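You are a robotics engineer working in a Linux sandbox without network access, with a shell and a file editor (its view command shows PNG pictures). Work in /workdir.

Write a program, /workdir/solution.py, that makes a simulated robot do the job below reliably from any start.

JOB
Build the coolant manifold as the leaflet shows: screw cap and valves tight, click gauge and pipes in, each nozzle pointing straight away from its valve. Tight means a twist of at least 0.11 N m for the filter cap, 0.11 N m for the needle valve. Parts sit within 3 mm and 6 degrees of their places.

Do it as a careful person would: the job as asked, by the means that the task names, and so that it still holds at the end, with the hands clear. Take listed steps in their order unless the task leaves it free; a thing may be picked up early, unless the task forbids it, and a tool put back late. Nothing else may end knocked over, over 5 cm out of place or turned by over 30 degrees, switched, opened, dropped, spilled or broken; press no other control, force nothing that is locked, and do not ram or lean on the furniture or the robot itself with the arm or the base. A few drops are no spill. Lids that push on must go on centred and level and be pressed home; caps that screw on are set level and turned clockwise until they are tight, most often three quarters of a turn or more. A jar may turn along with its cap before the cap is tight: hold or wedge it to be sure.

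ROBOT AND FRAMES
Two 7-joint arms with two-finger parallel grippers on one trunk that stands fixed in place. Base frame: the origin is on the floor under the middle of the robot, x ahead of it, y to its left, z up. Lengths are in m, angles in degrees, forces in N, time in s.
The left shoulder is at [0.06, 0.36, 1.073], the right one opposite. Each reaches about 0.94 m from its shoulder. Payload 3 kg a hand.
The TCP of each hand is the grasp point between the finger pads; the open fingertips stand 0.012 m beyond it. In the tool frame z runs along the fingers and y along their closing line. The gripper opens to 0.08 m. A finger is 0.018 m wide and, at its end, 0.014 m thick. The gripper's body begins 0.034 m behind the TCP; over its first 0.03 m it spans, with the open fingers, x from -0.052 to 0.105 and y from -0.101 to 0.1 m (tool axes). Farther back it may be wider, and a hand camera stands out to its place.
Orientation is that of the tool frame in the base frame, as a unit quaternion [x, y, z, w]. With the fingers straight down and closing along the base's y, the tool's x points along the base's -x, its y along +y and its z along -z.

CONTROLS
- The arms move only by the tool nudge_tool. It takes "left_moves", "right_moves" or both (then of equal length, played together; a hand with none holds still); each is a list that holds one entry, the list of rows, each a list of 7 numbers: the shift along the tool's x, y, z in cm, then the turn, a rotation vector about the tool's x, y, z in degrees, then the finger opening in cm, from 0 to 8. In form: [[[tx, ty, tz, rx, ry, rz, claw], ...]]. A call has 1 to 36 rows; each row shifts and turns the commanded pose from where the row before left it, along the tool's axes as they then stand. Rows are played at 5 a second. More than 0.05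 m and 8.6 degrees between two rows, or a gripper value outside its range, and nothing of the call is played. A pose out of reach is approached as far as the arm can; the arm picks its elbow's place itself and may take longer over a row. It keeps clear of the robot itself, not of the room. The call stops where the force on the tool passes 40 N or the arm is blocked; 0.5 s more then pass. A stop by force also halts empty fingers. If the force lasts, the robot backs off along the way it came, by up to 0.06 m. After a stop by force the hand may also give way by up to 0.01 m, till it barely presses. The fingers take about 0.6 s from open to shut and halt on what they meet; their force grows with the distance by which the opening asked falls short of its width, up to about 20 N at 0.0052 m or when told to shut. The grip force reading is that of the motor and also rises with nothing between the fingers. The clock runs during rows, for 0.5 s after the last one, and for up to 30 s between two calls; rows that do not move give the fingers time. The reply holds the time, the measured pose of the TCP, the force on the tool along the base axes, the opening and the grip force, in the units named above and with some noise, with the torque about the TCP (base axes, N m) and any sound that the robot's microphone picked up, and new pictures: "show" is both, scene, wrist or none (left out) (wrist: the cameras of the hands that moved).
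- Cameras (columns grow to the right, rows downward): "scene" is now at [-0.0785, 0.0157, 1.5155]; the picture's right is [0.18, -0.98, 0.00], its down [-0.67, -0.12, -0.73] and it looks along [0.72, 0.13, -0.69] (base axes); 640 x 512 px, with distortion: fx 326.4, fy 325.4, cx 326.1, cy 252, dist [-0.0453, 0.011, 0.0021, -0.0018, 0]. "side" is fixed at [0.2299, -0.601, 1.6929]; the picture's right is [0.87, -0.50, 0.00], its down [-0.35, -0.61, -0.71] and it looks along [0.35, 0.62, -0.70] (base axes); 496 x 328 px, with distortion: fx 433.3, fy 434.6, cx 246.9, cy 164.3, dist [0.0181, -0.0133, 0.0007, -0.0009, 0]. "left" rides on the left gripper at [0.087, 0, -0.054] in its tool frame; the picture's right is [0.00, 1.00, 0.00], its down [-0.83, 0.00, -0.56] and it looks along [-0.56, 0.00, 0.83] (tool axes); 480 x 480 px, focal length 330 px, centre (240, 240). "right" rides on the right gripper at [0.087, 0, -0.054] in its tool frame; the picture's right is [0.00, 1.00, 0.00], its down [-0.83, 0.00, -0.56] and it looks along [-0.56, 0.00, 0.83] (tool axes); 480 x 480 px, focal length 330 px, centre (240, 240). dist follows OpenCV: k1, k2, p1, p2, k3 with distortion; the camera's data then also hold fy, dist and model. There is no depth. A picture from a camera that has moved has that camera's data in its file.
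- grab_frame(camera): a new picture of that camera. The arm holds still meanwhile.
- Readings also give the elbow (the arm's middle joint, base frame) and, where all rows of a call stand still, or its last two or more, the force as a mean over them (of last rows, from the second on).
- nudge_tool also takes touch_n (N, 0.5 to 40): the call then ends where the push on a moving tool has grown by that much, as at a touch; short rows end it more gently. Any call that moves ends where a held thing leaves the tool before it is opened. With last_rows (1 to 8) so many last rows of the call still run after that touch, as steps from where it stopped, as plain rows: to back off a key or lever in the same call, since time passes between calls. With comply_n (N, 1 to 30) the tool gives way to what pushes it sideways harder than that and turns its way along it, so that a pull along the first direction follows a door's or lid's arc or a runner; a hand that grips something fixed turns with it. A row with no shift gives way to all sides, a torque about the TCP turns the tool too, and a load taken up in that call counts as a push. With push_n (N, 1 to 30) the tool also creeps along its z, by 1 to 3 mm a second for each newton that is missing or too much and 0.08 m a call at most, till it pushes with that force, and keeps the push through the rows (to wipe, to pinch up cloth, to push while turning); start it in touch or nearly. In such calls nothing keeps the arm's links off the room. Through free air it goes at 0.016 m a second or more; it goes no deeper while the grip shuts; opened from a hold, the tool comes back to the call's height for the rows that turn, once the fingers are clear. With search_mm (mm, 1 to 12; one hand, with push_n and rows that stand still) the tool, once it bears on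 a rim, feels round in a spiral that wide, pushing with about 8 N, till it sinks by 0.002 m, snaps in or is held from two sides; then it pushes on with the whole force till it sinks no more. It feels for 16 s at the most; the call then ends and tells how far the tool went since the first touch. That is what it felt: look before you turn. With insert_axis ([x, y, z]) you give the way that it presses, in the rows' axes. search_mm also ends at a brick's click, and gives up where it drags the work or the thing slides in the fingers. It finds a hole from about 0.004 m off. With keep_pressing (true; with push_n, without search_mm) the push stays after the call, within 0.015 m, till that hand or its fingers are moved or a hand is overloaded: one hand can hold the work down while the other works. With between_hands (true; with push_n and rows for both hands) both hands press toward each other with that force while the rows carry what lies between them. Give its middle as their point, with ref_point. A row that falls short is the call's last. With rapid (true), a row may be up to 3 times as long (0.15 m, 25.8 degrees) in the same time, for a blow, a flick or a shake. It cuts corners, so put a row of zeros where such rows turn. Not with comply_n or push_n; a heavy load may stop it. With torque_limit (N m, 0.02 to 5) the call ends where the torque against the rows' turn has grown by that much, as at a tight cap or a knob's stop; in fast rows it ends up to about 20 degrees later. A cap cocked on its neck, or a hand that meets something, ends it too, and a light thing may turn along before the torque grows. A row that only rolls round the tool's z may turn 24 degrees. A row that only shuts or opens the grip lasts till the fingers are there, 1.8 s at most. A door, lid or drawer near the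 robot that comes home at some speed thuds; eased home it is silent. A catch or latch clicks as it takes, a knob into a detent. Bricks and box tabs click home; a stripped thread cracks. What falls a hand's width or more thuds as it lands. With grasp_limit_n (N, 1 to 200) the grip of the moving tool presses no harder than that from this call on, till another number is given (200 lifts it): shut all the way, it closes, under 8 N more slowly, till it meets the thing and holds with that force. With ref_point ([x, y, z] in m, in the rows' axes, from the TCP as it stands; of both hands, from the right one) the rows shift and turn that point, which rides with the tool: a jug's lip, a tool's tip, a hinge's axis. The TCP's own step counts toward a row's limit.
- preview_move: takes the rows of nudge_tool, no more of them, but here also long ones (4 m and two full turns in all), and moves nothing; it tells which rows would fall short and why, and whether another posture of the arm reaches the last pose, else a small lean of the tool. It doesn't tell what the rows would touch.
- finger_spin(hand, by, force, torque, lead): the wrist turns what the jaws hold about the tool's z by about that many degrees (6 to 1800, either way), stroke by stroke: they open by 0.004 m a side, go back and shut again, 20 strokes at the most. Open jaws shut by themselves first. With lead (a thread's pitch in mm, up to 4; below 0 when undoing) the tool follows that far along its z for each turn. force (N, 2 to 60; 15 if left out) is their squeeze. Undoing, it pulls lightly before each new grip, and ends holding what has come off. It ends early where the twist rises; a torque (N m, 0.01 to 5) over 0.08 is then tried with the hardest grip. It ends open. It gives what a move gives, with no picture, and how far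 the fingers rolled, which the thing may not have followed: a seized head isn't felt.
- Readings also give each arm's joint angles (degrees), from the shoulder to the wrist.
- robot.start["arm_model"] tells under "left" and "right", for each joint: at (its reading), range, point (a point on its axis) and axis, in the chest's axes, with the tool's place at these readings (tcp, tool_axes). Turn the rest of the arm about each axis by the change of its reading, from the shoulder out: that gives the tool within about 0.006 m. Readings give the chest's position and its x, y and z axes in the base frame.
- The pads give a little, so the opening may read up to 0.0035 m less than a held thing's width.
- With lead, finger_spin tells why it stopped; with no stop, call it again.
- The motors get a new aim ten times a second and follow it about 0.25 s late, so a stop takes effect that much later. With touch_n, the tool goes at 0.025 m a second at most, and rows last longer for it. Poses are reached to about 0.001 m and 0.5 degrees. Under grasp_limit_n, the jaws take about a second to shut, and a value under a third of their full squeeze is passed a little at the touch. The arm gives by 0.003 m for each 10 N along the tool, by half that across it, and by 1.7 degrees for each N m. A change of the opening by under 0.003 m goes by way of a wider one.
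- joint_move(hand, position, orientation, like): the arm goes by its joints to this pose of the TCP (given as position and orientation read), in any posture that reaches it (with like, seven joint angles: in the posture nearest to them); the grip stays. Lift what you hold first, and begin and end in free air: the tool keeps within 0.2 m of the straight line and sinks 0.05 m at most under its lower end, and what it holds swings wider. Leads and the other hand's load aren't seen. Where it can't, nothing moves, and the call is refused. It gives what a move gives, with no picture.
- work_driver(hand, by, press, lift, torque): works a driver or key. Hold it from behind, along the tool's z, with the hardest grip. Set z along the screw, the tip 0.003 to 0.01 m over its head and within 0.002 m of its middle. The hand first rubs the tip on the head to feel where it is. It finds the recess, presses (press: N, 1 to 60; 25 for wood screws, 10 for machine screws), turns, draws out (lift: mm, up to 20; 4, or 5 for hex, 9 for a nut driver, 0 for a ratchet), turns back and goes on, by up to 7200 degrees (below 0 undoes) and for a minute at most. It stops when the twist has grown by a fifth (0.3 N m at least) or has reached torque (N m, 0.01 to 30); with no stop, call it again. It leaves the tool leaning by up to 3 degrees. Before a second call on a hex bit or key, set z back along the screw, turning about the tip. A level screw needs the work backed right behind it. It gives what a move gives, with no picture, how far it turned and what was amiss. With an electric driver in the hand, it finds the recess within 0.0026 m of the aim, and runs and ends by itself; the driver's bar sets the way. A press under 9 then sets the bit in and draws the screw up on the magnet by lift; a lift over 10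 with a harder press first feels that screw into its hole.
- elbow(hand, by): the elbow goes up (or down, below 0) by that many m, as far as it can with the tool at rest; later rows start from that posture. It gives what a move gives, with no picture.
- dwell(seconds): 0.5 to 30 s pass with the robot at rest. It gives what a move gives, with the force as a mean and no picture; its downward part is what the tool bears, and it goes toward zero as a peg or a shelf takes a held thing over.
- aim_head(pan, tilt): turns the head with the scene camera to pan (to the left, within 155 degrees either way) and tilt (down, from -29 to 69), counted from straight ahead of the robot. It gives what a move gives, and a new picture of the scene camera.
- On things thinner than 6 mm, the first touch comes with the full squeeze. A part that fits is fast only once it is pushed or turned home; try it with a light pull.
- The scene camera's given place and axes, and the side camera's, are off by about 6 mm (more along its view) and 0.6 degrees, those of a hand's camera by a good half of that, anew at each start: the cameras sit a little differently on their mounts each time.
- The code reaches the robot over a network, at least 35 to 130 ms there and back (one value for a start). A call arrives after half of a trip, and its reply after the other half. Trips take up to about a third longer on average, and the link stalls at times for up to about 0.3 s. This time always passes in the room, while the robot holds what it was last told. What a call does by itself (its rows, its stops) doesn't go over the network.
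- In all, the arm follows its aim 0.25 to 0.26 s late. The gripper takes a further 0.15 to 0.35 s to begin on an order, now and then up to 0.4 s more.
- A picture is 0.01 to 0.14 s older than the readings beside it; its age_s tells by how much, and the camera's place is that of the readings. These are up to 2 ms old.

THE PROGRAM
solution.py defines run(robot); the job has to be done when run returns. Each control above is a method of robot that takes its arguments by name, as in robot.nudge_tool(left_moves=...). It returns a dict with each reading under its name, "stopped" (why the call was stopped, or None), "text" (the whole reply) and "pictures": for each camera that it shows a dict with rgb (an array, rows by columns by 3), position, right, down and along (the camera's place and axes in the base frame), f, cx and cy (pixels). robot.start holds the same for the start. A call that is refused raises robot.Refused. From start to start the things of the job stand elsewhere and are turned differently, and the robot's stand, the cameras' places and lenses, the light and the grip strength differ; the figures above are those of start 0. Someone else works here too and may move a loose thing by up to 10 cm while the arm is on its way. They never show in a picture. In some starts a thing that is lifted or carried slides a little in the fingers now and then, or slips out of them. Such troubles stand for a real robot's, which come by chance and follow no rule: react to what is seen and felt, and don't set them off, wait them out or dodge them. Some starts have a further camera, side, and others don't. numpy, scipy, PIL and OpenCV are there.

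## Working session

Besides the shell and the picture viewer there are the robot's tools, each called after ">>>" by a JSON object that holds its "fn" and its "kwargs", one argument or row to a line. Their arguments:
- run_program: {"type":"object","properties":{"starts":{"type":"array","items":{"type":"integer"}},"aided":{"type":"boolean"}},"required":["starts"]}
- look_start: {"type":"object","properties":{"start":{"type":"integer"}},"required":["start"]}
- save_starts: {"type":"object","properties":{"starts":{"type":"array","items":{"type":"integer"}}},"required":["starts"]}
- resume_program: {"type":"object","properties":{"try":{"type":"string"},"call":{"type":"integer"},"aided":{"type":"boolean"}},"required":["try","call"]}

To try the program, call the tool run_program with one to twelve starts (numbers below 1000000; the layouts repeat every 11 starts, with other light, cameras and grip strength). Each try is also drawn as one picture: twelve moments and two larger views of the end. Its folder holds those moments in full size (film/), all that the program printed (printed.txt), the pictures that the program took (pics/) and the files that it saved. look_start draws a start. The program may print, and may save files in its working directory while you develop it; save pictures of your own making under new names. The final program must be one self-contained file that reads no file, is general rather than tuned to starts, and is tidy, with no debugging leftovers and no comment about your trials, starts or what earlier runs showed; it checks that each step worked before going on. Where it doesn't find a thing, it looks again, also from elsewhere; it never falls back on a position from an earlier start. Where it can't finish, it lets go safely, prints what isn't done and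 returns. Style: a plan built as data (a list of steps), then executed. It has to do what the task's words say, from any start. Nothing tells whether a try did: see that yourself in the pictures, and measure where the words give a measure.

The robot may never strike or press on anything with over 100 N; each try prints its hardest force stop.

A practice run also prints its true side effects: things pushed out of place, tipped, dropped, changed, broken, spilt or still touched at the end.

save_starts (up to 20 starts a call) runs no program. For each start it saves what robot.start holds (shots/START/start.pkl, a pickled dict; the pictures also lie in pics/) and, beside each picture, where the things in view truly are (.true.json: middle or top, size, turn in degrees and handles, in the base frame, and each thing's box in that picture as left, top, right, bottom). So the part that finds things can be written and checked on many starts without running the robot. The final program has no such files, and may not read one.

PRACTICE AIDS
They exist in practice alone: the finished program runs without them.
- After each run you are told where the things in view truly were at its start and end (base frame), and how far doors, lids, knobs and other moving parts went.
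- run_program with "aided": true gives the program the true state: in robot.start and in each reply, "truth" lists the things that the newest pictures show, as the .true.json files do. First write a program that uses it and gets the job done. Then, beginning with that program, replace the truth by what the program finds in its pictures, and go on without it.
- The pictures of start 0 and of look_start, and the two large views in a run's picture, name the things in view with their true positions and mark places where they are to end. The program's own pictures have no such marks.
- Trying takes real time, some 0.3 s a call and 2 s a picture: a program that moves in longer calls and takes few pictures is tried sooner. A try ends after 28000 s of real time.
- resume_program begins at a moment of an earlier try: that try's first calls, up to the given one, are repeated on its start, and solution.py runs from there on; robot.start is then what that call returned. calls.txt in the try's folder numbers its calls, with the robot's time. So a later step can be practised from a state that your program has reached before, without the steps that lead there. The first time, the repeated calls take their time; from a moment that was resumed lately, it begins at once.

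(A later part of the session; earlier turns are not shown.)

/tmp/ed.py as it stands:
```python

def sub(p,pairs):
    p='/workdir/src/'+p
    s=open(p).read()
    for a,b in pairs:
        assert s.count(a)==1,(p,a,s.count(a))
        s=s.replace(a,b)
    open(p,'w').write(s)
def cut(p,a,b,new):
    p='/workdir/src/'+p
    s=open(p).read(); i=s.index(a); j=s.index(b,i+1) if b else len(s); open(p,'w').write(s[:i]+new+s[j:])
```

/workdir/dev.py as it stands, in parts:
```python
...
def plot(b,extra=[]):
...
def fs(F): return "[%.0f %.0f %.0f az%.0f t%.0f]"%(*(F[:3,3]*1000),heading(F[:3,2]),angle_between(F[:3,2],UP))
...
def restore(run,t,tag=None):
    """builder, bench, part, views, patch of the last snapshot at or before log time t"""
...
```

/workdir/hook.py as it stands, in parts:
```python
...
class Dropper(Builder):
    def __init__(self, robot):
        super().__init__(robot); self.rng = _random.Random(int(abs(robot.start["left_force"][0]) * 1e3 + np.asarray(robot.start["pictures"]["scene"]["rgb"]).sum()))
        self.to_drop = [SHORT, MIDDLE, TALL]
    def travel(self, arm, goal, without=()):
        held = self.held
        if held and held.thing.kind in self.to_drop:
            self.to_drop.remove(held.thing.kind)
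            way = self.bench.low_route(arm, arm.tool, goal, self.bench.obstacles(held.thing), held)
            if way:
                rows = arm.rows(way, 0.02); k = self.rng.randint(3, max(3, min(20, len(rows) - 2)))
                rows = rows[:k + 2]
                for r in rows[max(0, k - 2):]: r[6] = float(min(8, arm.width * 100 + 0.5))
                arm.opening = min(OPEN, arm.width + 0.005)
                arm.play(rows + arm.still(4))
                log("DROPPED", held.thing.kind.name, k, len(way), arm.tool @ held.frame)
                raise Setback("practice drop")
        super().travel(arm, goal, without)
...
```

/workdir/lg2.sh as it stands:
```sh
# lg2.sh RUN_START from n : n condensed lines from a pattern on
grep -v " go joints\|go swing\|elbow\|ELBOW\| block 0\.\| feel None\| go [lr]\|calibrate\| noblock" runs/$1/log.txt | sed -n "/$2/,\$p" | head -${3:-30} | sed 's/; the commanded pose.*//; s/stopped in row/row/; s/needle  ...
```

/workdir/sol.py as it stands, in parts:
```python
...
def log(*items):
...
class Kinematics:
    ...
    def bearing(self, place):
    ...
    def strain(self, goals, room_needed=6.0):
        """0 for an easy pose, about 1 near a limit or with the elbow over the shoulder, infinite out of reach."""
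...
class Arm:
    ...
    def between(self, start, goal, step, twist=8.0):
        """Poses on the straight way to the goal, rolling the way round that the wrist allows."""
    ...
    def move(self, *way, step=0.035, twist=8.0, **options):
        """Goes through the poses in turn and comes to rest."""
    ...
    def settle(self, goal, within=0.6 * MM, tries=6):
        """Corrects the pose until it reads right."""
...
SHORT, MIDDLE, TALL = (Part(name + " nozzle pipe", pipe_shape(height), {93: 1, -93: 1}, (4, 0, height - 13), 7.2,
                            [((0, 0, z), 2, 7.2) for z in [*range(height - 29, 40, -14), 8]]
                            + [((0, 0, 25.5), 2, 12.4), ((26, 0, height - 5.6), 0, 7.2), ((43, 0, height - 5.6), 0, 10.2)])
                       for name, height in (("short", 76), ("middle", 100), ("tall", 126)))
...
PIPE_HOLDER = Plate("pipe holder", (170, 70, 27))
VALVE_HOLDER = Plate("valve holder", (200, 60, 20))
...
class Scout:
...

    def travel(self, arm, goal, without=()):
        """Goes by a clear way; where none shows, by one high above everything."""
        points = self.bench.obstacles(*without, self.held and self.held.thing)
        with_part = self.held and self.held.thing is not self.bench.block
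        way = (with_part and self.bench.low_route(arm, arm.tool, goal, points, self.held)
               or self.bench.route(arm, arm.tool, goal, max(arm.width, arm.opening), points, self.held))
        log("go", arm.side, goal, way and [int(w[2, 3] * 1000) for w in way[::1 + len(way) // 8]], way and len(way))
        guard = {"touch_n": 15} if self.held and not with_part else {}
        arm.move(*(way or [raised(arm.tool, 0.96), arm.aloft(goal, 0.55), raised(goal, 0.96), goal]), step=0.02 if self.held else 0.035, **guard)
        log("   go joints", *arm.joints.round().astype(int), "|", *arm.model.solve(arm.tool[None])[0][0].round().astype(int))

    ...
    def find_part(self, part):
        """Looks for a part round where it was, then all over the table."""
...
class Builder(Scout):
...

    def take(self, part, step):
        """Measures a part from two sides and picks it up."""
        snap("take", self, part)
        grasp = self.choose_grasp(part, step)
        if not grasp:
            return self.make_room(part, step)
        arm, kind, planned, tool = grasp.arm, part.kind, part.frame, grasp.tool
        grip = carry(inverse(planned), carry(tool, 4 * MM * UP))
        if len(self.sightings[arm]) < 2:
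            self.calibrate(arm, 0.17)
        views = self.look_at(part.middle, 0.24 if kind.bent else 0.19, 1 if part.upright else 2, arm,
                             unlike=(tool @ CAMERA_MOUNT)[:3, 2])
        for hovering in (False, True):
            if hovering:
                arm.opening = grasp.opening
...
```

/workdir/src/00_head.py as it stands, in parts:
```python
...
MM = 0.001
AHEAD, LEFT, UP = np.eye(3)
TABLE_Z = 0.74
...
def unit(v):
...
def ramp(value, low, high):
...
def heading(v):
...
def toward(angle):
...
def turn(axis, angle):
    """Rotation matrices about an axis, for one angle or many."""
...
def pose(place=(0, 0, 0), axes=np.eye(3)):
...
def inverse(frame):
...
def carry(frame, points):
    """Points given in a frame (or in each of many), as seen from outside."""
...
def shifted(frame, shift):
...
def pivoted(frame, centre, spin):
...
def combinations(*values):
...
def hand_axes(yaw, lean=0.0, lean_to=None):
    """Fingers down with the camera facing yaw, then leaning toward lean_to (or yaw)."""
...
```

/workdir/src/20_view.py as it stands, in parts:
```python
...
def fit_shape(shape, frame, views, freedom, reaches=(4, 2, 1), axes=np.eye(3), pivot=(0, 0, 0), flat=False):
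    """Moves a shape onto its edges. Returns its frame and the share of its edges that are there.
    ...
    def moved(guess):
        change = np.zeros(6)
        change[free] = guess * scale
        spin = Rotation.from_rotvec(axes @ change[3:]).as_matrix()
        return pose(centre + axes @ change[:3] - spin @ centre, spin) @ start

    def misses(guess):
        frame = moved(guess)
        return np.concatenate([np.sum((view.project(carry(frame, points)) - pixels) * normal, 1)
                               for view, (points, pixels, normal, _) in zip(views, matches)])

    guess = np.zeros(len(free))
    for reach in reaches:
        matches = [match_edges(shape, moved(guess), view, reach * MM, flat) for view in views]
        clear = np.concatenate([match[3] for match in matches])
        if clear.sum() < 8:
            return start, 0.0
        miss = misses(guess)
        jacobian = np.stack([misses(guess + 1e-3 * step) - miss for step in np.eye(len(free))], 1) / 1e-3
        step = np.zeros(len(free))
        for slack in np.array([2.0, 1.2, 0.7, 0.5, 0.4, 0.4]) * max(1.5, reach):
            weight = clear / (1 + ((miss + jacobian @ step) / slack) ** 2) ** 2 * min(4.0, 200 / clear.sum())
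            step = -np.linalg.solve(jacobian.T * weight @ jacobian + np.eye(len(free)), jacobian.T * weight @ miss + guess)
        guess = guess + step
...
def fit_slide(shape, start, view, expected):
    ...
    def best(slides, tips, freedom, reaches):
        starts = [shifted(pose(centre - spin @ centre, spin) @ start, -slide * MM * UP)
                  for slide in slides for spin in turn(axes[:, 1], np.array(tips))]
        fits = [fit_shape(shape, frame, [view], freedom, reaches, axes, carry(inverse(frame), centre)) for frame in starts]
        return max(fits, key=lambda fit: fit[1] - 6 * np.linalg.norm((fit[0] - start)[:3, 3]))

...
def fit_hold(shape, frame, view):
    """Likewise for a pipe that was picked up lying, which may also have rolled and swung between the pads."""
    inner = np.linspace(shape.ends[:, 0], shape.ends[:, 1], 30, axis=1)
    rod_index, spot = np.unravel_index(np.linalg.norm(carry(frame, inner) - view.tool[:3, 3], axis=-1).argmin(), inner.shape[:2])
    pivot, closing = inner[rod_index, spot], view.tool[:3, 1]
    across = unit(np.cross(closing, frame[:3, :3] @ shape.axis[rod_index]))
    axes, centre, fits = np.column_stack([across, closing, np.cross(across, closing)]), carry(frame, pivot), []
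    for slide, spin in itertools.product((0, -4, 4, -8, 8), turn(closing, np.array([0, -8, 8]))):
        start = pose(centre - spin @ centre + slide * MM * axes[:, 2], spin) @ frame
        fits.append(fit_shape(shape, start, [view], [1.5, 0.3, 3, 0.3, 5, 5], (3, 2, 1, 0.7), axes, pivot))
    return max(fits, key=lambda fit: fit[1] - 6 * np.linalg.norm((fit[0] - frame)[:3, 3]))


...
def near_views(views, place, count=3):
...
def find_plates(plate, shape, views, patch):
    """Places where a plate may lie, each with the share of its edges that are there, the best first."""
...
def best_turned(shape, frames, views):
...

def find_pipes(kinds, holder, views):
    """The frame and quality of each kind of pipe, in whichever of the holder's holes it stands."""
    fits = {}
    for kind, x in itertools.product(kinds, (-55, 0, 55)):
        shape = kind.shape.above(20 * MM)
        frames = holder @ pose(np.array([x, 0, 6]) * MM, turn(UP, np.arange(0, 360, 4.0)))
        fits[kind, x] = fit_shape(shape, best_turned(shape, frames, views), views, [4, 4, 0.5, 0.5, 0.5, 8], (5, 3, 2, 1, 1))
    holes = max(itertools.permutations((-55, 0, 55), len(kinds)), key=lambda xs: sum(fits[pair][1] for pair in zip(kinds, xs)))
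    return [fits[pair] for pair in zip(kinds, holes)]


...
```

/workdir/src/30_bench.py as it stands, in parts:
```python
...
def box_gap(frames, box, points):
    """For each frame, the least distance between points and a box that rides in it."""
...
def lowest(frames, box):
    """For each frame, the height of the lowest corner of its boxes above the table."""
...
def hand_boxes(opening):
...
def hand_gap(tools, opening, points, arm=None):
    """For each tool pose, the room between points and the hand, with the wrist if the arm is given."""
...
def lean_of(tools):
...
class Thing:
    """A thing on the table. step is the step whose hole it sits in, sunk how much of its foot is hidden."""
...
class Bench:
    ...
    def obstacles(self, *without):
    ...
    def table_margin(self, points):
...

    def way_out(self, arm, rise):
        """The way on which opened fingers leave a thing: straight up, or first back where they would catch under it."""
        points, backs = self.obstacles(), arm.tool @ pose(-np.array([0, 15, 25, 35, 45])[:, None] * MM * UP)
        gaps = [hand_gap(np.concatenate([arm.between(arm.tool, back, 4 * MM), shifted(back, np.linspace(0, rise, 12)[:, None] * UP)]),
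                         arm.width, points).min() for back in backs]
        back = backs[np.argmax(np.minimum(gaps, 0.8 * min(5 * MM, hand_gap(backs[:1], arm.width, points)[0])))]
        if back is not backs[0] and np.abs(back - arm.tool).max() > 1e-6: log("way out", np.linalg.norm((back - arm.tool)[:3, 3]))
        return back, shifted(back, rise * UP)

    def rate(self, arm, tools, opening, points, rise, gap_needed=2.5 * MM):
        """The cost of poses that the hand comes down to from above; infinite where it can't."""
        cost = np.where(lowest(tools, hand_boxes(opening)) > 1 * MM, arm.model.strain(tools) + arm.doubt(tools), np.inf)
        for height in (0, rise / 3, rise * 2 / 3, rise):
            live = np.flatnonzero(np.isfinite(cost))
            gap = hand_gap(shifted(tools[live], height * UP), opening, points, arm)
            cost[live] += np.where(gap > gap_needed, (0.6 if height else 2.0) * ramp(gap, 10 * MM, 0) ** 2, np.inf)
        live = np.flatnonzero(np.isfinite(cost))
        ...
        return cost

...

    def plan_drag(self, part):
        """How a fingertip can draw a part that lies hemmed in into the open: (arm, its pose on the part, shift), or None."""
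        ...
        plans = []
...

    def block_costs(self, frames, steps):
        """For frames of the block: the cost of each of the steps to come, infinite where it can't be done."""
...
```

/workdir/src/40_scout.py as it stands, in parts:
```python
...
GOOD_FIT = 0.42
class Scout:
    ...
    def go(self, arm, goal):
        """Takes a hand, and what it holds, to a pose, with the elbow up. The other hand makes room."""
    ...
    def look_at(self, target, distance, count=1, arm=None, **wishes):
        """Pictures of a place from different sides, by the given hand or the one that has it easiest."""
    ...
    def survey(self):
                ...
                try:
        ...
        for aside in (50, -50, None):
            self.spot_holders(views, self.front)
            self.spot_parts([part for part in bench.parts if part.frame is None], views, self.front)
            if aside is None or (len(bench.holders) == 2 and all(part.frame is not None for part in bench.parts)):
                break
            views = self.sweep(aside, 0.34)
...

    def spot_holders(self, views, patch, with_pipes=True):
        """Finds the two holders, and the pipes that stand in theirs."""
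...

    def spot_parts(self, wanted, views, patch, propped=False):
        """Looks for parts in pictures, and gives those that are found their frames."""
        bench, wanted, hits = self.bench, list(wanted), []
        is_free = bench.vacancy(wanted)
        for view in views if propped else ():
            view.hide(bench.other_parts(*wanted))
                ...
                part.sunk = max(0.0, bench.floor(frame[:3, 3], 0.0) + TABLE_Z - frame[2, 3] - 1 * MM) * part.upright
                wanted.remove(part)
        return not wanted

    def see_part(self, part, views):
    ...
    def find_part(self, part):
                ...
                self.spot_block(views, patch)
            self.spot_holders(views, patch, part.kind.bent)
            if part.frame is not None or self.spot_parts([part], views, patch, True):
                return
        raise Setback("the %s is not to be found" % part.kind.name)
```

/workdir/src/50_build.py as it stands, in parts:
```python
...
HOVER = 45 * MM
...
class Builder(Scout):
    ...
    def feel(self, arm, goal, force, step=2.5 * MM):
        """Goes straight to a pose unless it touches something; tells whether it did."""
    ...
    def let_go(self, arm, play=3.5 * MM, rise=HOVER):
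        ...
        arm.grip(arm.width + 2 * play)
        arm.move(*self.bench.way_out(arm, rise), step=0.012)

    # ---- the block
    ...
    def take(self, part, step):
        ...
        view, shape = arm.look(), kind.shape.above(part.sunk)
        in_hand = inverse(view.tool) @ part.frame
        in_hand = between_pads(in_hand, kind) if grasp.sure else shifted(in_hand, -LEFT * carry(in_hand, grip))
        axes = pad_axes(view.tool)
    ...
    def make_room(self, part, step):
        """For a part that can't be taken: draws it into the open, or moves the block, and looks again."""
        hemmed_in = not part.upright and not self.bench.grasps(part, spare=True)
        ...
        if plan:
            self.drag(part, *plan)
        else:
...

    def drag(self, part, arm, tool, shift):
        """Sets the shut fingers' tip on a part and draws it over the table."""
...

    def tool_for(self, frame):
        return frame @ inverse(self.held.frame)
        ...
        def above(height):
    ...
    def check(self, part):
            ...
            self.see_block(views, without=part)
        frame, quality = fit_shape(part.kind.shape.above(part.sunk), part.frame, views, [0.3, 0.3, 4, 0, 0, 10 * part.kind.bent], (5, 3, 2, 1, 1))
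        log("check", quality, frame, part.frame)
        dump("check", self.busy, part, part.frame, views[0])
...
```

View /tmp/a.png

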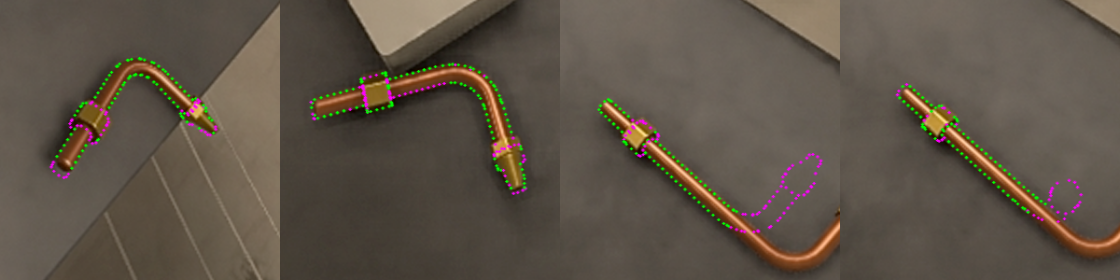

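```bash
cd /workdir && cat > /tmp/e3.py <<'E'
exec(open('/tmp/ed.py').read())
sub('20_view.py',[('''        clear = np.concatenate([match[3] for match in matches])
''','''        clear = np.concatenate([[]] + [match[3] for match in matches])
'''),
('''        return pose(centre + axes @ change[:3] - spin @ centre, spin) @ start
''','''        return shifted(pivoted(start, centre, spin), axes @ change[:3])
'''),
('''        starts = [shifted(pose(centre - spin @ centre, spin) @ start, -slide * MM * UP)
                  for slide in slides for spin in turn(axes[:, 1], np.array(tips))]
''','''        starts = [shifted(pivoted(start, centre, turn(axes[:, 1], tip)), -slide * MM * UP) for slide in slides for tip in tips]
'''),
('''        start = pose(centre - spin @ centre + slide * MM * axes[:, 2], spin) @ frame
''','''        start = shifted(pivoted(frame, centre, spin), slide * MM * axes[:, 2])
'''),
('''def find_pipes(''','''def fit_standing(kind, sunk, frame, views, yaws, freedom):
    """The frame and quality of a pipe that stands in a hole, turned any of these ways."""
    shape = kind.shape.above(sunk)
    return fit_shape(shape, best_turned(shape, frame @ pose(axes=turn(UP, yaws)), views), views, freedom, (5, 3, 2, 1, 1))


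def find_pipes(''')])
cut('20_view.py','    fits = {}\n','    holes = max(','''    fits = {(kind, x): fit_standing(kind, 20 * MM, holder @ pose(np.array([x, 0, 6]) * MM), views,
                                    np.arange(0, 360, 4.0), [4, 4, 0.5, 0.5, 0.5, 8])
            for kind, x in itertools.product(kinds, (-55, 0, 55))}
''')
cut('40_scout.py','    def spot_holders(','    def spot_parts(','''    def spot_holders(self, views, patch):
        """Finds the two holders; for choice, where they were."""
        bench = self.bench
        hits = [(quality, Thing(plate, frame)) for plate in (VALVE_HOLDER, PIPE_HOLDER)
                for frame, quality in find_plates(plate, plate.shape, views, patch)]
        for old in bench.holders:
            frame, quality = fit_shape(old.kind.shape, old.frame, near_views(views, old.middle), [2, 2, 0, 0, 0, 1], (2, 1, 1))
            hits.append((quality + 0.12, Thing(old.kind, frame)))
        found = []
        for quality, new in sorted(hits, key=lambda hit: -hit[0]):
            old = [holder for holder in bench.holders if holder.kind is new.kind]
            others = [plate for plate in [bench.block] + bench.holders if plate not in old]
            apart = box_gap(new.frame[None], new.kind.box * [0.8, 0.7, 2], bench.points(others))[0] > 0
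            near = all(np.linalg.norm(holder.middle - new.middle) < 0.15 for holder in old)
            if quality > 0.62 and new.kind not in found and apart and near:
                found.append(new.kind)
                bench.holders = others[1:] + [new]

    def spot_pipes(self):
        """Looks which pipes stand in their holder. One that doesn't show keeps its place, so that the hands stay off it."""
        pipes = [part for part in self.bench.parts if part.kind.bent and not part.step and (part.frame is None or part.sunk)]
        for holder in self.bench.holders:
            if holder.kind is PIPE_HOLDER and any(pipe.frame is None for pipe in pipes):
                views = self.look_at(holder.middle + 0.05 * UP, 0.30, 2, off_plumb=45.0)
                frame, quality = fit_shape(PIPE_HOLDER.shape, holder.frame, views, [10, 10, 0, 0, 0, 4], (12, 8, 5, 3, 2, 1))
                holder.frame = frame if quality > 0.62 else holder.frame
                for pipe, (frame, quality) in zip(pipes, find_pipes([pipe.kind for pipe in pipes], holder.frame, views)):
                    log(pipe.kind.name, quality, frame, pipe.frame)
                    if quality > GOOD_FIT:
                        pipe.frame, pipe.sunk = frame, 20 * MM

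''')
sub('40_scout.py',[('''            self.spot_holders(views, self.front)
            self.spot_parts([part for part in bench.parts if part.frame is None], views, self.front)
''','''            self.spot_holders(views, self.front)
            self.spot_pipes()
            self.spot_parts(views, self.front)
'''),('''    def spot_parts(self, wanted, views, patch, propped=False):
        """Looks for parts in pictures, and gives those that are found their frames."""
        bench, wanted, hits = self.bench, list(wanted), []
''','''    def spot_parts(self, views, patch, propped=False):
        """Looks in pictures for the parts that are missing, and gives those that are found their frames."""
        bench, hits = self.bench, []
        wanted = [part for part in bench.parts if part.frame is None]
'''),('''                wanted.remove(part)
        return not wanted
''','''                wanted.remove(part)
'''),('''        for view in views if propped else ():''','''        for view in views if propped and wanted else ():'''),
('''            self.spot_holders(views, patch, part.kind.bent)
            if part.frame is not None or self.spot_parts([part], views, patch, True):
                return
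''','''            self.spot_holders(views, patch)
            self.spot_pipes()
            self.spot_parts(views, patch, True)
            if part.frame is not None:
                return
''')])
cut('30_bench.py','    def way_out(','    def rate(','''    def way_out(self, arm, rise):
        """The way on which opened fingers leave a thing: straight up, or first back where they might catch under it."""
        backs = arm.tool @ pose(-np.array([25, 35, 45, 0] if lean_of(arm.tool) > 56 else [0, 25, 35, 45])[:, None] * MM * UP)
        ways = [np.concatenate([arm.between(arm.tool, back, 4 * MM), shifted(back, np.linspace(0, rise, 12)[:, None] * UP)])
                for back in backs]
        points = self.obstacles()
        gaps = [hand_gap(way, arm.width, points).min() * np.isfinite(arm.model.strain(way[::6], 2.0)).all() for way in ways]
        back = backs[np.argmax(np.minimum(gaps, 0.8 * min(5 * MM, hand_gap(arm.tool[None], arm.width, points)[0])))]
        if np.abs(back - arm.tool).max() > 1e-6: log("way out", np.linalg.norm((back - arm.tool)[:3, 3]))
        return back, shifted(back, rise * UP)

''')
cut('30_bench.py','    def plan_drag(','    def block_costs(','''    def plan_push(self, part):
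        """How shut fingers can push a part that lies hemmed in into the open: (arm, its pose beside the part, shift), or None."""
        points, own = self.obstacles(part), carry(part.frame, part.kind.points)
        ways = toward(np.arange(0, 360, 15.0))
        track = own + (np.linspace(0, 0.05, 12)[:, None, None] * ways)[:, :, None]
        far = np.min([np.linalg.norm((track[-1].mean(1) - arm.model.shoulder)[:, :2], axis=1) for arm in self.arms], 0)
        trouble = (8 * ramp(KDTree(points).query(track)[0].min(2), 8 * MM, 0).mean(0) + 12 * ramp(far, 0.7, 0.9)
                   + 12 * ramp(KDTree(points[:, :2]).query(track[-1, ..., :2])[0], 0.07, 0).mean(1)
                   + 12 * ramp(self.table_margin(track[-1]).min(1), 0.06, 0.0))
        spots = carry(part.frame, np.unique((np.linspace(*part.kind.shape.ends.swapaxes(0, 1), 6) / 0.01).round().reshape(-1, 3), axis=0) * 0.01)
        plans = []
        for arm, best in itertools.product(self.arms, np.argsort(trouble)[:10]):
            way = ways[best]
            index, yaw, lean = combinations(range(len(spots)), heading(way) + np.arange(0, 360, 90), (0, 15, 30))
            axes, spot = hand_axes(yaw, lean, arm.model.bearing(part.middle)), spots[index.astype(int)]
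            tools = pose(spot - 12 * MM * axes[:, :, 2] - 0.028 * way, axes)
            tools = shifted(tools, (np.maximum(spot[:, 2] - TABLE_Z - 6 * MM, 1.5 * MM) - lowest(tools, hand_boxes(0)))[:, None] * UP)
            cost = self.rate(arm, tools, 0, np.vstack([points, own]), 0.045) + (lean / 25) ** 2
            cost += abs(np.cross(spot - own.mean(0), way)[:, 2]) / 0.015
            for share in (0.25, 0.5, 0.75, 1):
                live = np.isfinite(cost)
                cost[live] += self.rate(arm, shifted(tools[live], share * 0.06 * way), 0, points, 0.0) / 4
            plans.append((cost.min() + trouble[best], arm, tools[cost.argmin()], 0.06 * way))
        plan = min(plans, key=lambda plan: plan[0], default=[np.inf])
        return plan[1:] if np.isfinite(plan[0]) else None

''')
cut('50_build.py','    def drag(','    def tool_for(','''    def push(self, part, arm, tool, shift):
        """Sets the shut fingers down beside a part and pushes it gently over the table."""
        log("drag", arm.side, tool, shift)
        arm.opening = 0.0
        self.go(arm, shifted(tool, HOVER * UP))
        arm.settle(shifted(tool, HOVER * UP), 1.2 * MM)
        arm.missed.append(tool)
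        if not self.feel(arm, shifted(tool, 1.5 * MM * UP), 3, 4 * MM):
            arm.settle(tool)
            self.feel(arm, shifted(tool, shift), 4, 4 * MM)
            part.frame = shifted(part.frame, shift / 2)
            arm.move(shifted(arm.tool, -5 * MM * unit(shift)))
        arm.move(shifted(arm.tool, HOVER * UP), step=0.012)

''')
sub('50_build.py',[('''draws it into the open''','''pushes it into the open'''),('plan_drag','plan_push'),('self.drag(','self.push('),
('''        arm.move(*self.bench.way_out(arm, rise), step=0.012)
''','''        back, up = self.bench.way_out(arm, rise)
        arm.settle(back, 4 * MM, 1)
        arm.move(up, step=0.012)
'''),
('''        in_hand = inverse(view.tool) @ part.frame
''','''        squared = (grasp.tool @ grasp.frame @ inverse(planned))[:3, :3]
        in_hand = inverse(view.tool) @ (part.frame if grasp.sure else pivoted(part.frame, carry(part.frame, grip), squared))
'''),
('''        frame, quality = fit_shape(part.kind.shape.above(part.sunk), part.frame, views, [0.3, 0.3, 4, 0, 0, 10 * part.kind.bent], (5, 3, 2, 1, 1))
''','''        freedom = [0.3, 0.3, 4, 0, 0, 10 * part.kind.bent]
        frame, quality = fit_shape(part.kind.shape.above(part.sunk), part.frame, views, freedom, (5, 3, 2, 1, 1))
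        if part.kind.bent and quality < 0.5:
            frame, quality = max((frame, quality), fit_standing(part.kind, part.sunk, part.frame, views, np.arange(-60, 61, 4.0), freedom),
                                 key=lambda fit: fit[1])
''')])
E
python /tmp/e3.py && sh build.sh && cat > t7.py <<'E'
from dev import *
ims=[]
for run,t in(('020_start78',2051),('020_start80',2250),('020_start82',1354),('020_start77',1490)):
    B,b,p,V,patch=restore(run,t,'take')
    for a in B.arms: a.missed=[]
    t0=time.time(); plan=b.plan_push(p); print(run,plan and (plan[0].side,fs(plan[1]),plan[2].round(3)),time.time()-t0)
    X=[(b.points([p]),(0,0,255))]+([(carry(plan[1],12*MM*UP)+np.linspace(0,1,30)[:,None]*plan[2],(0,255,0)),(carry(plan[1],np.random.uniform([-.009,-.015,.012],[.009,.015,.012],(60,3))),(0,255,255))] if plan else [])
    x,y,_=carry(inverse(b.table),p.middle); cx,cy=int(210-y*333),int(130-x*333)
    ims.append(cv2.resize(plot(b,X)[cy-45:cy+45,cx-45:cx+45],None,fx=3,fy=3))
cv2.imwrite('/tmp/a.png',np.hstack(ims))
E
python t7.py
```

```text
020_start78 ('right', '[809 -79 764 az23 t150]', array([0.016, 0.058, 0.   ])) 2.7879154682159424
020_start80 None 1.6829593181610107
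020_start82 None 1.8253178596496582
020_start77 ('right', '[756 -165 789 az16 t150]', array([0.058, 0.016, 0.   ])) 4.225690603256226
```

View /tmp/a.png

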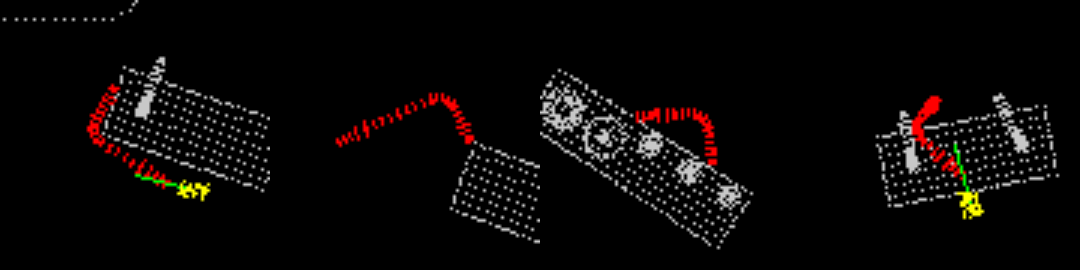

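```bash
cd /workdir && cat > /tmp/e4.py <<'E'
exec(open('/tmp/ed.py').read())
sub('30_bench.py',[('''        for arm, best in itertools.product(self.arms, np.argsort(trouble)[:10]):
            way = ways[best]
''','''        for arm, (way, bother) in itertools.product(self.arms, zip(ways, trouble)):
'''),('cost.min() + trouble[best]','cost.min() + bother'),
('''        spots = carry(part.frame, np.unique((np.linspace(*part.kind.shape.ends.swapaxes(0, 1), 6) / 0.01).round().reshape(-1, 3), axis=0) * 0.01)
''','''        inner = np.linspace(*part.kind.shape.ends.swapaxes(0, 1), 6).reshape(-1, 3)
        spots = carry(part.frame, np.unique(inner.round(2), axis=0))
''')])
E
python /tmp/e4.py && sh build.sh && export OMP_NUM_THREADS=1 && python t7.py && cat t6.py | head -30 && (timeout 500 python t6.py 0 5 > /tmp/o0 2>&1 & timeout 500 python t6.py 1 7 > /tmp/o1 2>&1; wait; cat /tmp/o0 /tmp/o1 | cut -c1-260)
```

```text
020_start78 ('right', '[809 -79 764 az23 t150]', array([0.016, 0.058, 0.   ])) 11.651106595993042
020_start80 None 3.9018239974975586
020_start82 None 6.327331781387329
020_start77 ('right', '[756 -165 789 az16 t150]', array([0.058, 0.016, 0.   ])) 9.137393236160278
import sys; sys.path.insert(0,'/workdir')
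from dev import *
sol.log=sol.snap=lambda *a:None
for L in map(int,sys.argv[1:]):
    b=fake_bench(L); B=Builder.__new__(Builder); B.bench=b; t=time.time(); b.unknown=.045
    if L==5: b.arms=b.arms[1:]
    for p in b.parts:
        if p.kind.bent: p.sunk=.02
    todo=list(PLAN); out=[]
    for _ in range(6):
        if not todo: break
        goals=b.block_goals(todo); c=None if goals and goals[0][0] is b.block.frame else b.plan_carry(goals)
        st=[s for f,s,_ in goals if f is b.block.frame]
        if c:
            g,goal,served=c; F=goal@inverse(g.tool)@b.block.frame
            out.append('| carry %.1f %s x%.0f l%.0f -> %s %.0f:'%(g.cost,g.arm.side[0],(inverse(b.block.frame)@g.tool)[0,3]*1000,lean_of(g.tool),F[:2,3].round(2),heading(F[:3,0]))); b.set_block(F)
        elif st: served=st[0]; out.append('| stay')
        else:
            p=b.plan_pull()
            if not p: out.append('STUCK'); break
            d=p[1][:3,3]-p[0].tool[:3,3]; b.set_block(shifted(b.block.frame,d)); out.append('| pull %s'%d[:2].round(2)); continue
        for s in todo[:served]:
            p=[p for p in b.parts if p.kind is s.part and not p.step][0]
            g=B.choose_grasp(p,s)
            direct=g and np.isfinite(b.put_costs(g.arm,p,g.frame,g.width,b.seat_frames(s)).min())
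            out.append('%s%.1f/%d%s%s'%(g.arm.side[0],g.cost,lean_of(g.tool),'' if g.sure else '?','' if direct else '*') if g else 'NONE')
            p.step=s; B.seat_part(p,s.home)
        todo=todo[served:]
    print(L,*out,'t%.0f'%(time.time()-t),flush=True)
0 | carry 13.8 l x-2 l12 -> [0.6 0.1] 90: l0.0/0 r0.0/0 l0.0/0 l0.0/0 l0.0/0 l0.9/19 r2.3/19 r0.1/4 r0.3/4 t27
5 | carry 7.2 r x-2 l12 -> [ 0.61 -0.45] -165: r0.0/0 r0.6/0 r0.0/0 r0.0/0 r0.0/0 r2.6/29 r2.8/19 r0.0/0 r0.3/4 t25
1 | carry 6.0 l x-2 l0 -> [0.63 0.09] 75: r0.0/0 r0.0/0 l0.0/0 l0.0/0 l0.0/0 l0.0/0 r3.2/35 r1.2/19 r4.0/39 t32
7 | pull [-0.07  0.02] | carry 19.3 l x-2 l22 -> [0.67 0.58] 90: l0.0/0 l0.0/0 l0.0/0 l0.0/0 l0.0/0 l0.0/0 | carry 11.5 l x5 l12 -> [0.67 0.03] 90: r2.3/19 r0.0/4 r0.8/14 t46
```

```bash
cd /workdir && python - <<'E'
s=open('hook.py').read()
s=s.replace("self.to_drop = [SHORT, MIDDLE, TALL]","self.to_drop = [SHORT, self.rng.choice([MIDDLE, TALL])]; self.pushed = self.rng.random() < 0.5")
s=s.replace("min(20, len(rows) - 2)","min(14, len(rows) - 2)")
s=s.replace("    def travel(self","""    def take(self, part, step):
        if part.kind in (MIDDLE, TALL) and not part.upright and not self.pushed:
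            self.pushed = True; plan = self.bench.plan_push(part); log("PUSHTEST", part.frame)
            if plan:
                self.push(part, *plan); self.find_part(part); log("PUSHED", part.frame); return None
        return super().take(part, step)
    def travel(self""")
open('hook.py','w').write(s)
E
cat sol.py hook.py > solution.py && python -c "import solution" && cp -r src /tmp/src_021
```

```text
(no output)
```

>>> {"fn": "run_program", "kwargs": {
  "starts": [85,86,87,88,89,90,91,92,93]
}}

```text
start 85: the program ran to its end; ended at 2856 s after 1088 calls; force stops 0; side effects: mf pipe0 on the floor; picture: runs/021_start85/film.png
truly, at the start (base frame, m): manifold block middle [0.735, 0.112, 0.759], turned -99.0 degrees; gauze strainer middle [0.58, 0.16, 0.764], turned -31.0 degrees; filter cap middle [0.631, -0.125, 0.756], turned 101.0 degrees; pressure gauge middle [0.813, 0.533, 0.766], turned -103.0 degrees; needle valve middle [0.609, 0.224, 0.758], turned -111.0 degrees; short nozzle pipe middle [0.783, -0.192, 0.784], turned 41.0 degrees; needle valve middle [0.83, 0.175, 0.758], turned 66.0 degrees; middle nozzle pipe middle [0.755, -0.227, 0.797], turned 67.0 degrees; needle valve middle [0.627, 0.491, 0.758], turned -131.0 degrees; tall nozzle pipe middle [0.82, -0.146, 0.809], turned 52.0 degrees; valve holder middle [0.715, 0.41, 0.75], turned -90.0 degrees
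truly, at the end (base frame, m): manifold block middle [0.675, 0.098, 0.759], turned -110.0 degrees; gauze strainer middle [0.701, 0.169, 0.77], turned -35.0 degrees; filter cap middle [0.7, 0.168, 0.786], turned 109.0 degrees; pressure gauge middle [0.683, 0.121, 0.784], turned -110.0 degrees; needle valve middle [0.669, 0.031, 0.779], turned -116.0 degrees; short nozzle pipe middle [0.477, -0.253, 0.009], turned -164.0 degrees; needle valve middle [0.685, 0.075, 0.779], turned 63.0 degrees; middle nozzle pipe middle [0.614, 0.05, 0.8], turned -110.0 degrees; needle valve middle [0.654, -0.014, 0.779], turned -153.0 degrees; tall nozzle pipe middle [0.598, 0.006, 0.813], turned -110.0 degrees
FAILED click the short pipe in

start 86: the program ran to its end; ended at 1916 s after 652 calls; force stops 0; side effects: none; picture: runs/021_start86/film.png
truly, at the start (base frame, m): manifold block middle [0.717, 0.013, 0.759], turned 178.0 degrees; gauze strainer middle [0.679, -0.078, 0.764], turned -94.0 degrees; filter cap middle [0.82, 0.153, 0.756], turned -38.0 degrees; pressure gauge middle [0.644, 0.23, 0.766], turned 140.0 degrees; needle valve middle [0.849, 0.494, 0.758], turned 127.0 degrees; short nozzle pipe middle [0.793, -0.151, 0.784], turned 57.0 degrees; needle valve middle [0.579, 0.173, 0.758], turned 75.0 degrees; middle nozzle pipe middle [0.775, -0.192, 0.797], turned 82.0 degrees; needle valve middle [0.665, 0.131, 0.758], turned 7.0 degrees; tall nozzle pipe middle [0.817, -0.097, 0.809], turned 67.0 degrees; valve holder middle [0.715, 0.41, 0.75], turned -90.0 degrees
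truly, at the end (base frame, m): manifold block middle [0.677, 0.033, 0.759], turned -137.0 degrees; gauze strainer middle [0.732, 0.083, 0.77], turned -95.0 degrees; filter cap middle [0.731, 0.083, 0.786], turned -36.0 degrees; pressure gauge middle [0.694, 0.049, 0.784], turned -139.0 degrees; needle valve middle [0.606, -0.057, 0.779], turned 122.0 degrees; short nozzle pipe middle [0.635, 0.05, 0.788], turned -137.0 degrees; needle valve middle [0.641, -0.025, 0.779], turned 104.0 degrees; middle nozzle pipe middle [0.6, 0.018, 0.8], turned -136.0 degrees; needle valve middle [0.675, 0.007, 0.779], turned 10.0 degrees; tall nozzle pipe middle [0.566, -0.014, 0.813], turned -137.0 degrees

start 87: the program ran to its end; ended at 2248 s after 952 calls; force stops 0; side effects: none; picture: runs/021_start87/film.png
truly, at the start (base frame, m): manifold block middle [0.81, 0.129, 0.759], turned 89.0 degrees; gauze strainer middle [0.697, 0.1, 0.764], turned 64.0 degrees; filter cap middle [0.746, -0.274, 0.756], turned -28.0 degrees; pressure gauge middle [0.646, 0.173, 0.766], turned 17.0 degrees; needle valve middle [0.591, 0.402, 0.758], turned -16.0 degrees; short nozzle pipe middle [0.781, -0.143, 0.784], turned 87.0 degrees; needle valve middle [0.788, 0.563, 0.749], turned -37.0 degrees; middle nozzle pipe middle [0.787, -0.187, 0.797], turned 112.0 degrees; needle valve middle [0.679, 0.306, 0.749], turned 128.0 degrees; tall nozzle pipe middle [0.775, -0.084, 0.809], turned 97.0 degrees
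truly, at the end (base frame, m): manifold block middle [0.606, -0.032, 0.759], turned 89.0 degrees; gauze strainer middle [0.605, -0.107, 0.77], turned 63.0 degrees; filter cap middle [0.605, -0.106, 0.786], turned -22.0 degrees; pressure gauge middle [0.606, -0.056, 0.784], turned 88.0 degrees; needle valve middle [0.589, 0.034, 0.779], turned -16.0 degrees; short nozzle pipe middle [0.647, -0.014, 0.788], turned 89.0 degrees; needle valve middle [0.59, 0.081, 0.779], turned 118.0 degrees; middle nozzle pipe middle [0.648, 0.033, 0.8], turned 90.0 degrees; needle valve middle [0.588, -0.013, 0.779], turned 62.0 degrees; tall nozzle pipe middle [0.649, 0.08, 0.813], turned 89.0 degrees

start 88: the program ran to its end; ended at 1827 s after 667 calls; force stops 0; side effects: none; picture: runs/021_start88/film.png
truly, at the start (base frame, m): manifold block middle [0.812, 0.05, 0.759], turned -175.0 degrees; gauze strainer middle [0.706, 0.13, 0.764], turned -93.0 degrees; filter cap middle [0.628, -0.117, 0.756], turned -142.0 degrees; pressure gauge middle [0.867, 0.367, 0.766], turned 159.0 degrees; needle valve middle [0.606, 0.369, 0.758], turned -80.0 degrees; short nozzle pipe middle [0.834, -0.161, 0.784], turned 90.0 degrees; needle valve middle [0.745, 0.214, 0.758], turned -138.0 degrees; middle nozzle pipe middle [0.842, -0.205, 0.797], turned 116.0 degrees; needle valve middle [0.664, 0.127, 0.758], turned -8.0 degrees; tall nozzle pipe middle [0.824, -0.103, 0.809], turned 101.0 degrees; valve holder middle [0.715, 0.41, 0.75], turned -90.0 degrees; pipe holder middle [0.81, -0.161, 0.753], turned -79.0 degrees
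truly, at the end (base frame, m): manifold block middle [0.586, 0.063, 0.759], turned 89.0 degrees; gauze strainer middle [0.586, -0.011, 0.77], turned -94.0 degrees; filter cap middle [0.585, -0.011, 0.786], turned -133.0 degrees; pressure gauge middle [0.586, 0.039, 0.784], turned 89.0 degrees; needle valve middle [0.569, 0.176, 0.779], turned -90.0 degrees; short nozzle pipe middle [0.627, 0.081, 0.788], turned 89.0 degrees; needle valve middle [0.569, 0.129, 0.779], turned -118.0 degrees; middle nozzle pipe middle [0.628, 0.129, 0.8], turned 91.0 degrees; needle valve middle [0.568, 0.082, 0.779], turned -2.0 degrees; tall nozzle pipe middle [0.628, 0.175, 0.813], turned 88.0 degrees

start 89: the program ran to its end; ended at 2809 s after 1035 calls; force stops 2, the hardest at 40 N; side effects: none; picture: runs/021_start89/film.png
truly, at the start (base frame, m): manifold block middle [0.714, 0.155, 0.759], turned 162.0 degrees; gauze strainer middle [0.703, -0.018, 0.764], turned 169.0 degrees; filter cap middle [0.666, -0.261, 0.756], turned 76.0 degrees; pressure gauge middle [0.677, 0.57, 0.766], turned 41.0 degrees; needle valve middle [0.592, 0.494, 0.758], turned -171.0 degrees; short nozzle pipe middle [0.895, -0.091, 0.784], turned 60.0 degrees; needle valve middle [0.622, 0.323, 0.758], turned -34.0 degrees; middle nozzle pipe middle [0.88, -0.133, 0.797], turned 85.0 degrees; needle valve middle [0.737, 0.554, 0.758], turned -68.0 degrees; tall nozzle pipe middle [0.917, -0.036, 0.809], turned 70.0 degrees; pipe holder middle [0.875, -0.079, 0.753], turned -110.0 degrees; valve holder middle [0.715, 0.41, 0.75], turned -90.0 degrees
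truly, at the end (base frame, m): manifold block middle [0.701, 0.159, 0.759], turned 163.0 degrees; gauze strainer middle [0.773, 0.138, 0.77], turned -155.0 degrees; filter cap middle [0.772, 0.138, 0.786], turned -89.0 degrees; pressure gauge middle [0.724, 0.152, 0.784], turned 162.0 degrees; needle valve middle [0.633, 0.161, 0.779], turned 176.0 degrees; short nozzle pipe middle [1.039, -0.145, 0.749], turned 36.0 degrees; needle valve middle [0.678, 0.148, 0.779], turned -33.0 degrees; middle nozzle pipe middle [0.65, 0.218, 0.8], turned 163.0 degrees; needle valve middle [0.588, 0.175, 0.779], turned -68.0 degrees; tall nozzle pipe middle [0.605, 0.231, 0.813], turned 164.0 degrees
FAILED click the short pipe in

start 90: the program ran to its end; ended at 1708 s after 610 calls; force stops 0; side effects: none; picture: runs/021_start90/film.png
truly, at the start (base frame, m): manifold block middle [0.832, 0.109, 0.759], turned 176.0 degrees; gauze strainer middle [0.623, 0.033, 0.764], turned -80.0 degrees; filter cap middle [0.653, -0.202, 0.756], turned -8.0 degrees; pressure gauge middle [0.69, 0.196, 0.766], turned -127.0 degrees; needle valve middle [0.624, 0.511, 0.758], turned 42.0 degrees; short nozzle pipe middle [0.844, -0.048, 0.784], turned 116.0 degrees; needle valve middle [0.743, 0.271, 0.758], turned 70.0 degrees; middle nozzle pipe middle [0.871, -0.084, 0.797], turned 142.0 degrees; needle valve middle [0.653, 0.455, 0.758], turned 44.0 degrees; tall nozzle pipe middle [0.81, 0.0, 0.809], turned 126.0 degrees; pipe holder middle [0.823, -0.059, 0.753], turned -54.0 degrees; valve holder middle [0.715, 0.41, 0.75], turned -90.0 degrees
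truly, at the end (base frame, m): manifold block middle [0.696, 0.118, 0.759], turned -169.0 degrees; gauze strainer middle [0.769, 0.132, 0.77], turned -85.0 degrees; filter cap middle [0.769, 0.132, 0.786], turned 56.0 degrees; pressure gauge middle [0.72, 0.122, 0.784], turned -125.0 degrees; needle valve middle [0.589, 0.078, 0.779], turned 12.0 degrees; short nozzle pipe middle [0.67, 0.154, 0.788], turned -169.0 degrees; needle valve middle [0.681, 0.096, 0.779], turned 73.0 degrees; middle nozzle pipe middle [0.623, 0.145, 0.8], turned -168.0 degrees; needle valve middle [0.635, 0.087, 0.779], turned 47.0 degrees; tall nozzle pipe middle [0.577, 0.136, 0.813], turned -168.0 degrees

start 91: the program ran to its end; ended at 1978 s after 662 calls; force stops 0; side effects: none; picture: runs/021_start91/film.png
truly, at the start (base frame, m): manifold block middle [0.8, 0.18, 0.759], turned 31.0 degrees; gauze strainer middle [0.607, -0.288, 0.764], turned 23.0 degrees; filter cap middle [0.677, -0.052, 0.756], turned -157.0 degrees; pressure gauge middle [0.741, 0.487, 0.754], turned 16.0 degrees; needle valve middle [0.618, 0.167, 0.758], turned 151.0 degrees; short nozzle pipe middle [0.824, -0.15, 0.784], turned 60.0 degrees; needle valve middle [0.721, 0.015, 0.758], turned -173.0 degrees; middle nozzle pipe middle [0.809, -0.192, 0.797], turned 85.0 degrees; needle valve middle [0.838, 0.422, 0.758], turned -77.0 degrees; tall nozzle pipe middle [0.845, -0.094, 0.809], turned 70.0 degrees; valve holder middle [0.669, 0.435, 0.75], turned -105.0 degrees; pipe holder middle [0.803, -0.138, 0.753], turned -110.0 degrees
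truly, at the end (base frame, m): manifold block middle [0.595, -0.006, 0.759], turned 89.0 degrees; gauze strainer middle [0.594, -0.081, 0.77], turned 22.0 degrees; filter cap middle [0.594, -0.081, 0.786], turned -155.0 degrees; pressure gauge middle [0.594, -0.031, 0.784], turned 90.0 degrees; needle valve middle [0.577, 0.06, 0.779], turned 157.0 degrees; short nozzle pipe middle [0.636, 0.012, 0.788], turned 89.0 degrees; needle valve middle [0.577, 0.013, 0.779], turned -167.0 degrees; middle nozzle pipe middle [0.636, 0.059, 0.8], turned 89.0 degrees; needle valve middle [0.578, 0.107, 0.779], turned -42.0 degrees; tall nozzle pipe middle [0.637, 0.106, 0.813], turned 90.0 degrees

start 92: the program ran to its end; ended at 3454 s after 1388 calls; force stops 0; side effects: none; picture: runs/021_start92/film.png
truly, at the start (base frame, m): manifold block middle [0.728, 0.068, 0.759], turned 4.0 degrees; gauze strainer middle [0.648, -0.119, 0.764], turned 104.0 degrees; filter cap middle [0.608, -0.24, 0.756], turned -135.0 degrees; pressure gauge middle [0.605, 0.437, 0.766], turned 54.0 degrees; needle valve middle [0.848, 0.314, 0.758], turned -81.0 degrees; short nozzle pipe middle [0.834, -0.177, 0.784], turned 56.0 degrees; needle valve middle [0.773, 0.142, 0.758], turned 139.0 degrees; middle nozzle pipe middle [0.816, -0.218, 0.797], turned 81.0 degrees; needle valve middle [0.789, 0.276, 0.758], turned 162.0 degrees; tall nozzle pipe middle [0.859, -0.124, 0.809], turned 66.0 degrees; valve holder middle [0.715, 0.41, 0.75], turned -90.0 degrees; pipe holder middle [0.814, -0.164, 0.753], turned -114.0 degrees
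truly, at the end (base frame, m): manifold block middle [0.65, 0.073, 0.759], turned 91.0 degrees; gauze strainer middle [0.651, -0.002, 0.77], turned 110.0 degrees; filter cap middle [0.651, -0.001, 0.786], turned -110.0 degrees; pressure gauge middle [0.65, 0.049, 0.784], turned 89.0 degrees; needle valve middle [0.631, 0.138, 0.779], turned -71.0 degrees; short nozzle pipe middle [0.69, 0.092, 0.788], turned 91.0 degrees; needle valve middle [0.922, 0.117, 0.749], turned -101.0 degrees; middle nozzle pipe middle [0.69, 0.139, 0.8], turned 89.0 degrees; needle valve middle [0.631, 0.091, 0.779], turned 173.0 degrees; tall nozzle pipe middle [0.689, 0.186, 0.813], turned 90.0 degrees
FAILED screw the third valve in

start 93: the program ran to its end; ended at 1767 s after 657 calls; force stops 0; side effects: none; picture: runs/021_start93/film.png
truly, at the start (base frame, m): manifold block middle [0.568, -0.491, 0.759], turned -138.0 degrees; gauze strainer middle [0.653, -0.541, 0.764], turned -110.0 degrees; filter cap middle [0.364, -0.544, 0.756], turned -75.0 degrees; pressure gauge middle [0.901, -0.134, 0.766], turned -32.0 degrees; needle valve middle [0.53, -0.295, 0.758], turned -35.0 degrees; short nozzle pipe middle [0.438, -0.7, 0.784], turned 48.0 degrees; needle valve middle [0.602, -0.262, 0.758], turned -37.0 degrees; middle nozzle pipe middle [0.414, -0.738, 0.797], turned 73.0 degrees; needle valve middle [0.559, -0.375, 0.758], turned -153.0 degrees; tall nozzle pipe middle [0.47, -0.65, 0.809], turned 58.0 degrees; pipe holder middle [0.42, -0.684, 0.753], turned -122.0 degrees
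truly, at the end (base frame, m): manifold block middle [0.612, -0.458, 0.759], turned -169.0 degrees; gauze strainer middle [0.686, -0.443, 0.77], turned -129.0 degrees; filter cap middle [0.685, -0.443, 0.786], turned -70.0 degrees; pressure gauge middle [0.636, -0.453, 0.784], turned -169.0 degrees; needle valve middle [0.552, -0.488, 0.779], turned 11.0 degrees; short nozzle pipe middle [0.434, -0.918, 0.749], turned 116.0 degrees; needle valve middle [0.506, -0.497, 0.779], turned 4.0 degrees; middle nozzle pipe middle [0.539, -0.43, 0.8], turned -167.0 degrees; needle valve middle [0.598, -0.479, 0.779], turned -153.0 degrees; tall nozzle pipe middle [0.493, -0.44, 0.813], turned -167.0 degrees
FAILED click the short pipe in
```

```bash
cd /workdir; python ev.py 021_start92 "Done: screw the second" 40 "FAILED"; echo; sh lg2.sh 021_start90 "Done: screw the third" 26 110
```

```text
Done: screw second valve in | valve 0.67 [906 123 747 y65 t82] | 1514:!there was no way to take valve | valve 0.66 [905 124 747 y65 t82] | 1598:!there was no way to take valve | valve 0.65 [906 123 747 y65 t82] | 1714:!there was no way to take valve | valve 0.63 [905 123 747 y66 t82] | 1794:!there was no way to take valve | valve 0.63 [906 123 747 y66 t82] | 1890:!there was no way to take valve | valve 0.66 [905 124 747 y65 t82] | 1976:!there was no way to take valve | valve 0.65 [906 124 747 y65 t82] | 2061:!there was no way to take valve | valve 0.65 [906 124 747 y65 t82] | 2138:!there was no way to take valve | valve 0.65 [906 124 747 y65 t82] | 2221:!there was no way to take valve | valve 0.64 [906 124 747 y66 t82] | 2286:!there was no way to take valve | FAILED: screw third valve in

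 964 Done: screw third valve in
 970 gauge 0.628 [690 196 740 y0.0 t0.0] [689 196 740 y0.0 t0.0]
 974 gauge 0.616 [689 195 740 y-126 t0.0] [690 196 740 y-126 t0.0]
 974 grasp 0.0217 left 0 True 0.0392
 981 closed 0.741 0.0395 26 [0.2, 0.0, -0.1] 0.00245
 990 held 0.795 0.741 [0.0, -0.0, -0.0] 0
1000 hop (0, 0) 24 [-1.0, 0.3] [0.0, 0.0]
1001 feel  [0.0, 1.3, -0.2]
1001 in 21 
1008 check 0.552 [719 119 758 y-123 t0.0] [719 119 759 y-123 t0.0]
1009 off -0.00228 44
1014 gauge 0.67 [719 119 758 y-124 t0.0] [719 119 758 y-124 t0.0]
1019 gauge 0.696 [719 119 758 y-123 t0.2] [719 119 758 y-123 t0.0]
1019 grasp 4.04e-11 left 0.191 True 0.0392
1025 closed 0.763 0.0391 26 [0.5, 0.1, 0.0] 0.0277
1038 held 0.727 0.763 [0.0, 0.1, -0.0] 8.54e-07
1064 hop (0, 0) 22 [0.1, -0.4] [0.0, 0.0]
1066 feel  [-0.3, -0.4, -2.5]
1066 down 17 0
1066 in 17 snap
1074 check 0.556 [719 119 757 y-167 t0.0] [718 119 758 y-167 t0.0]
1074 off -0.000472 45
1074 Done: click gauge in
1112 short 0.684 [823 -58 746 y27 t0.1] [823 -59 746 y27 t0.1]
1116 short 0.744 [824 -58 746 y26 t0.2] [823 -58 746 y27 t0.1]
1116 grasp 2.22 right 34 True 0.0072
```

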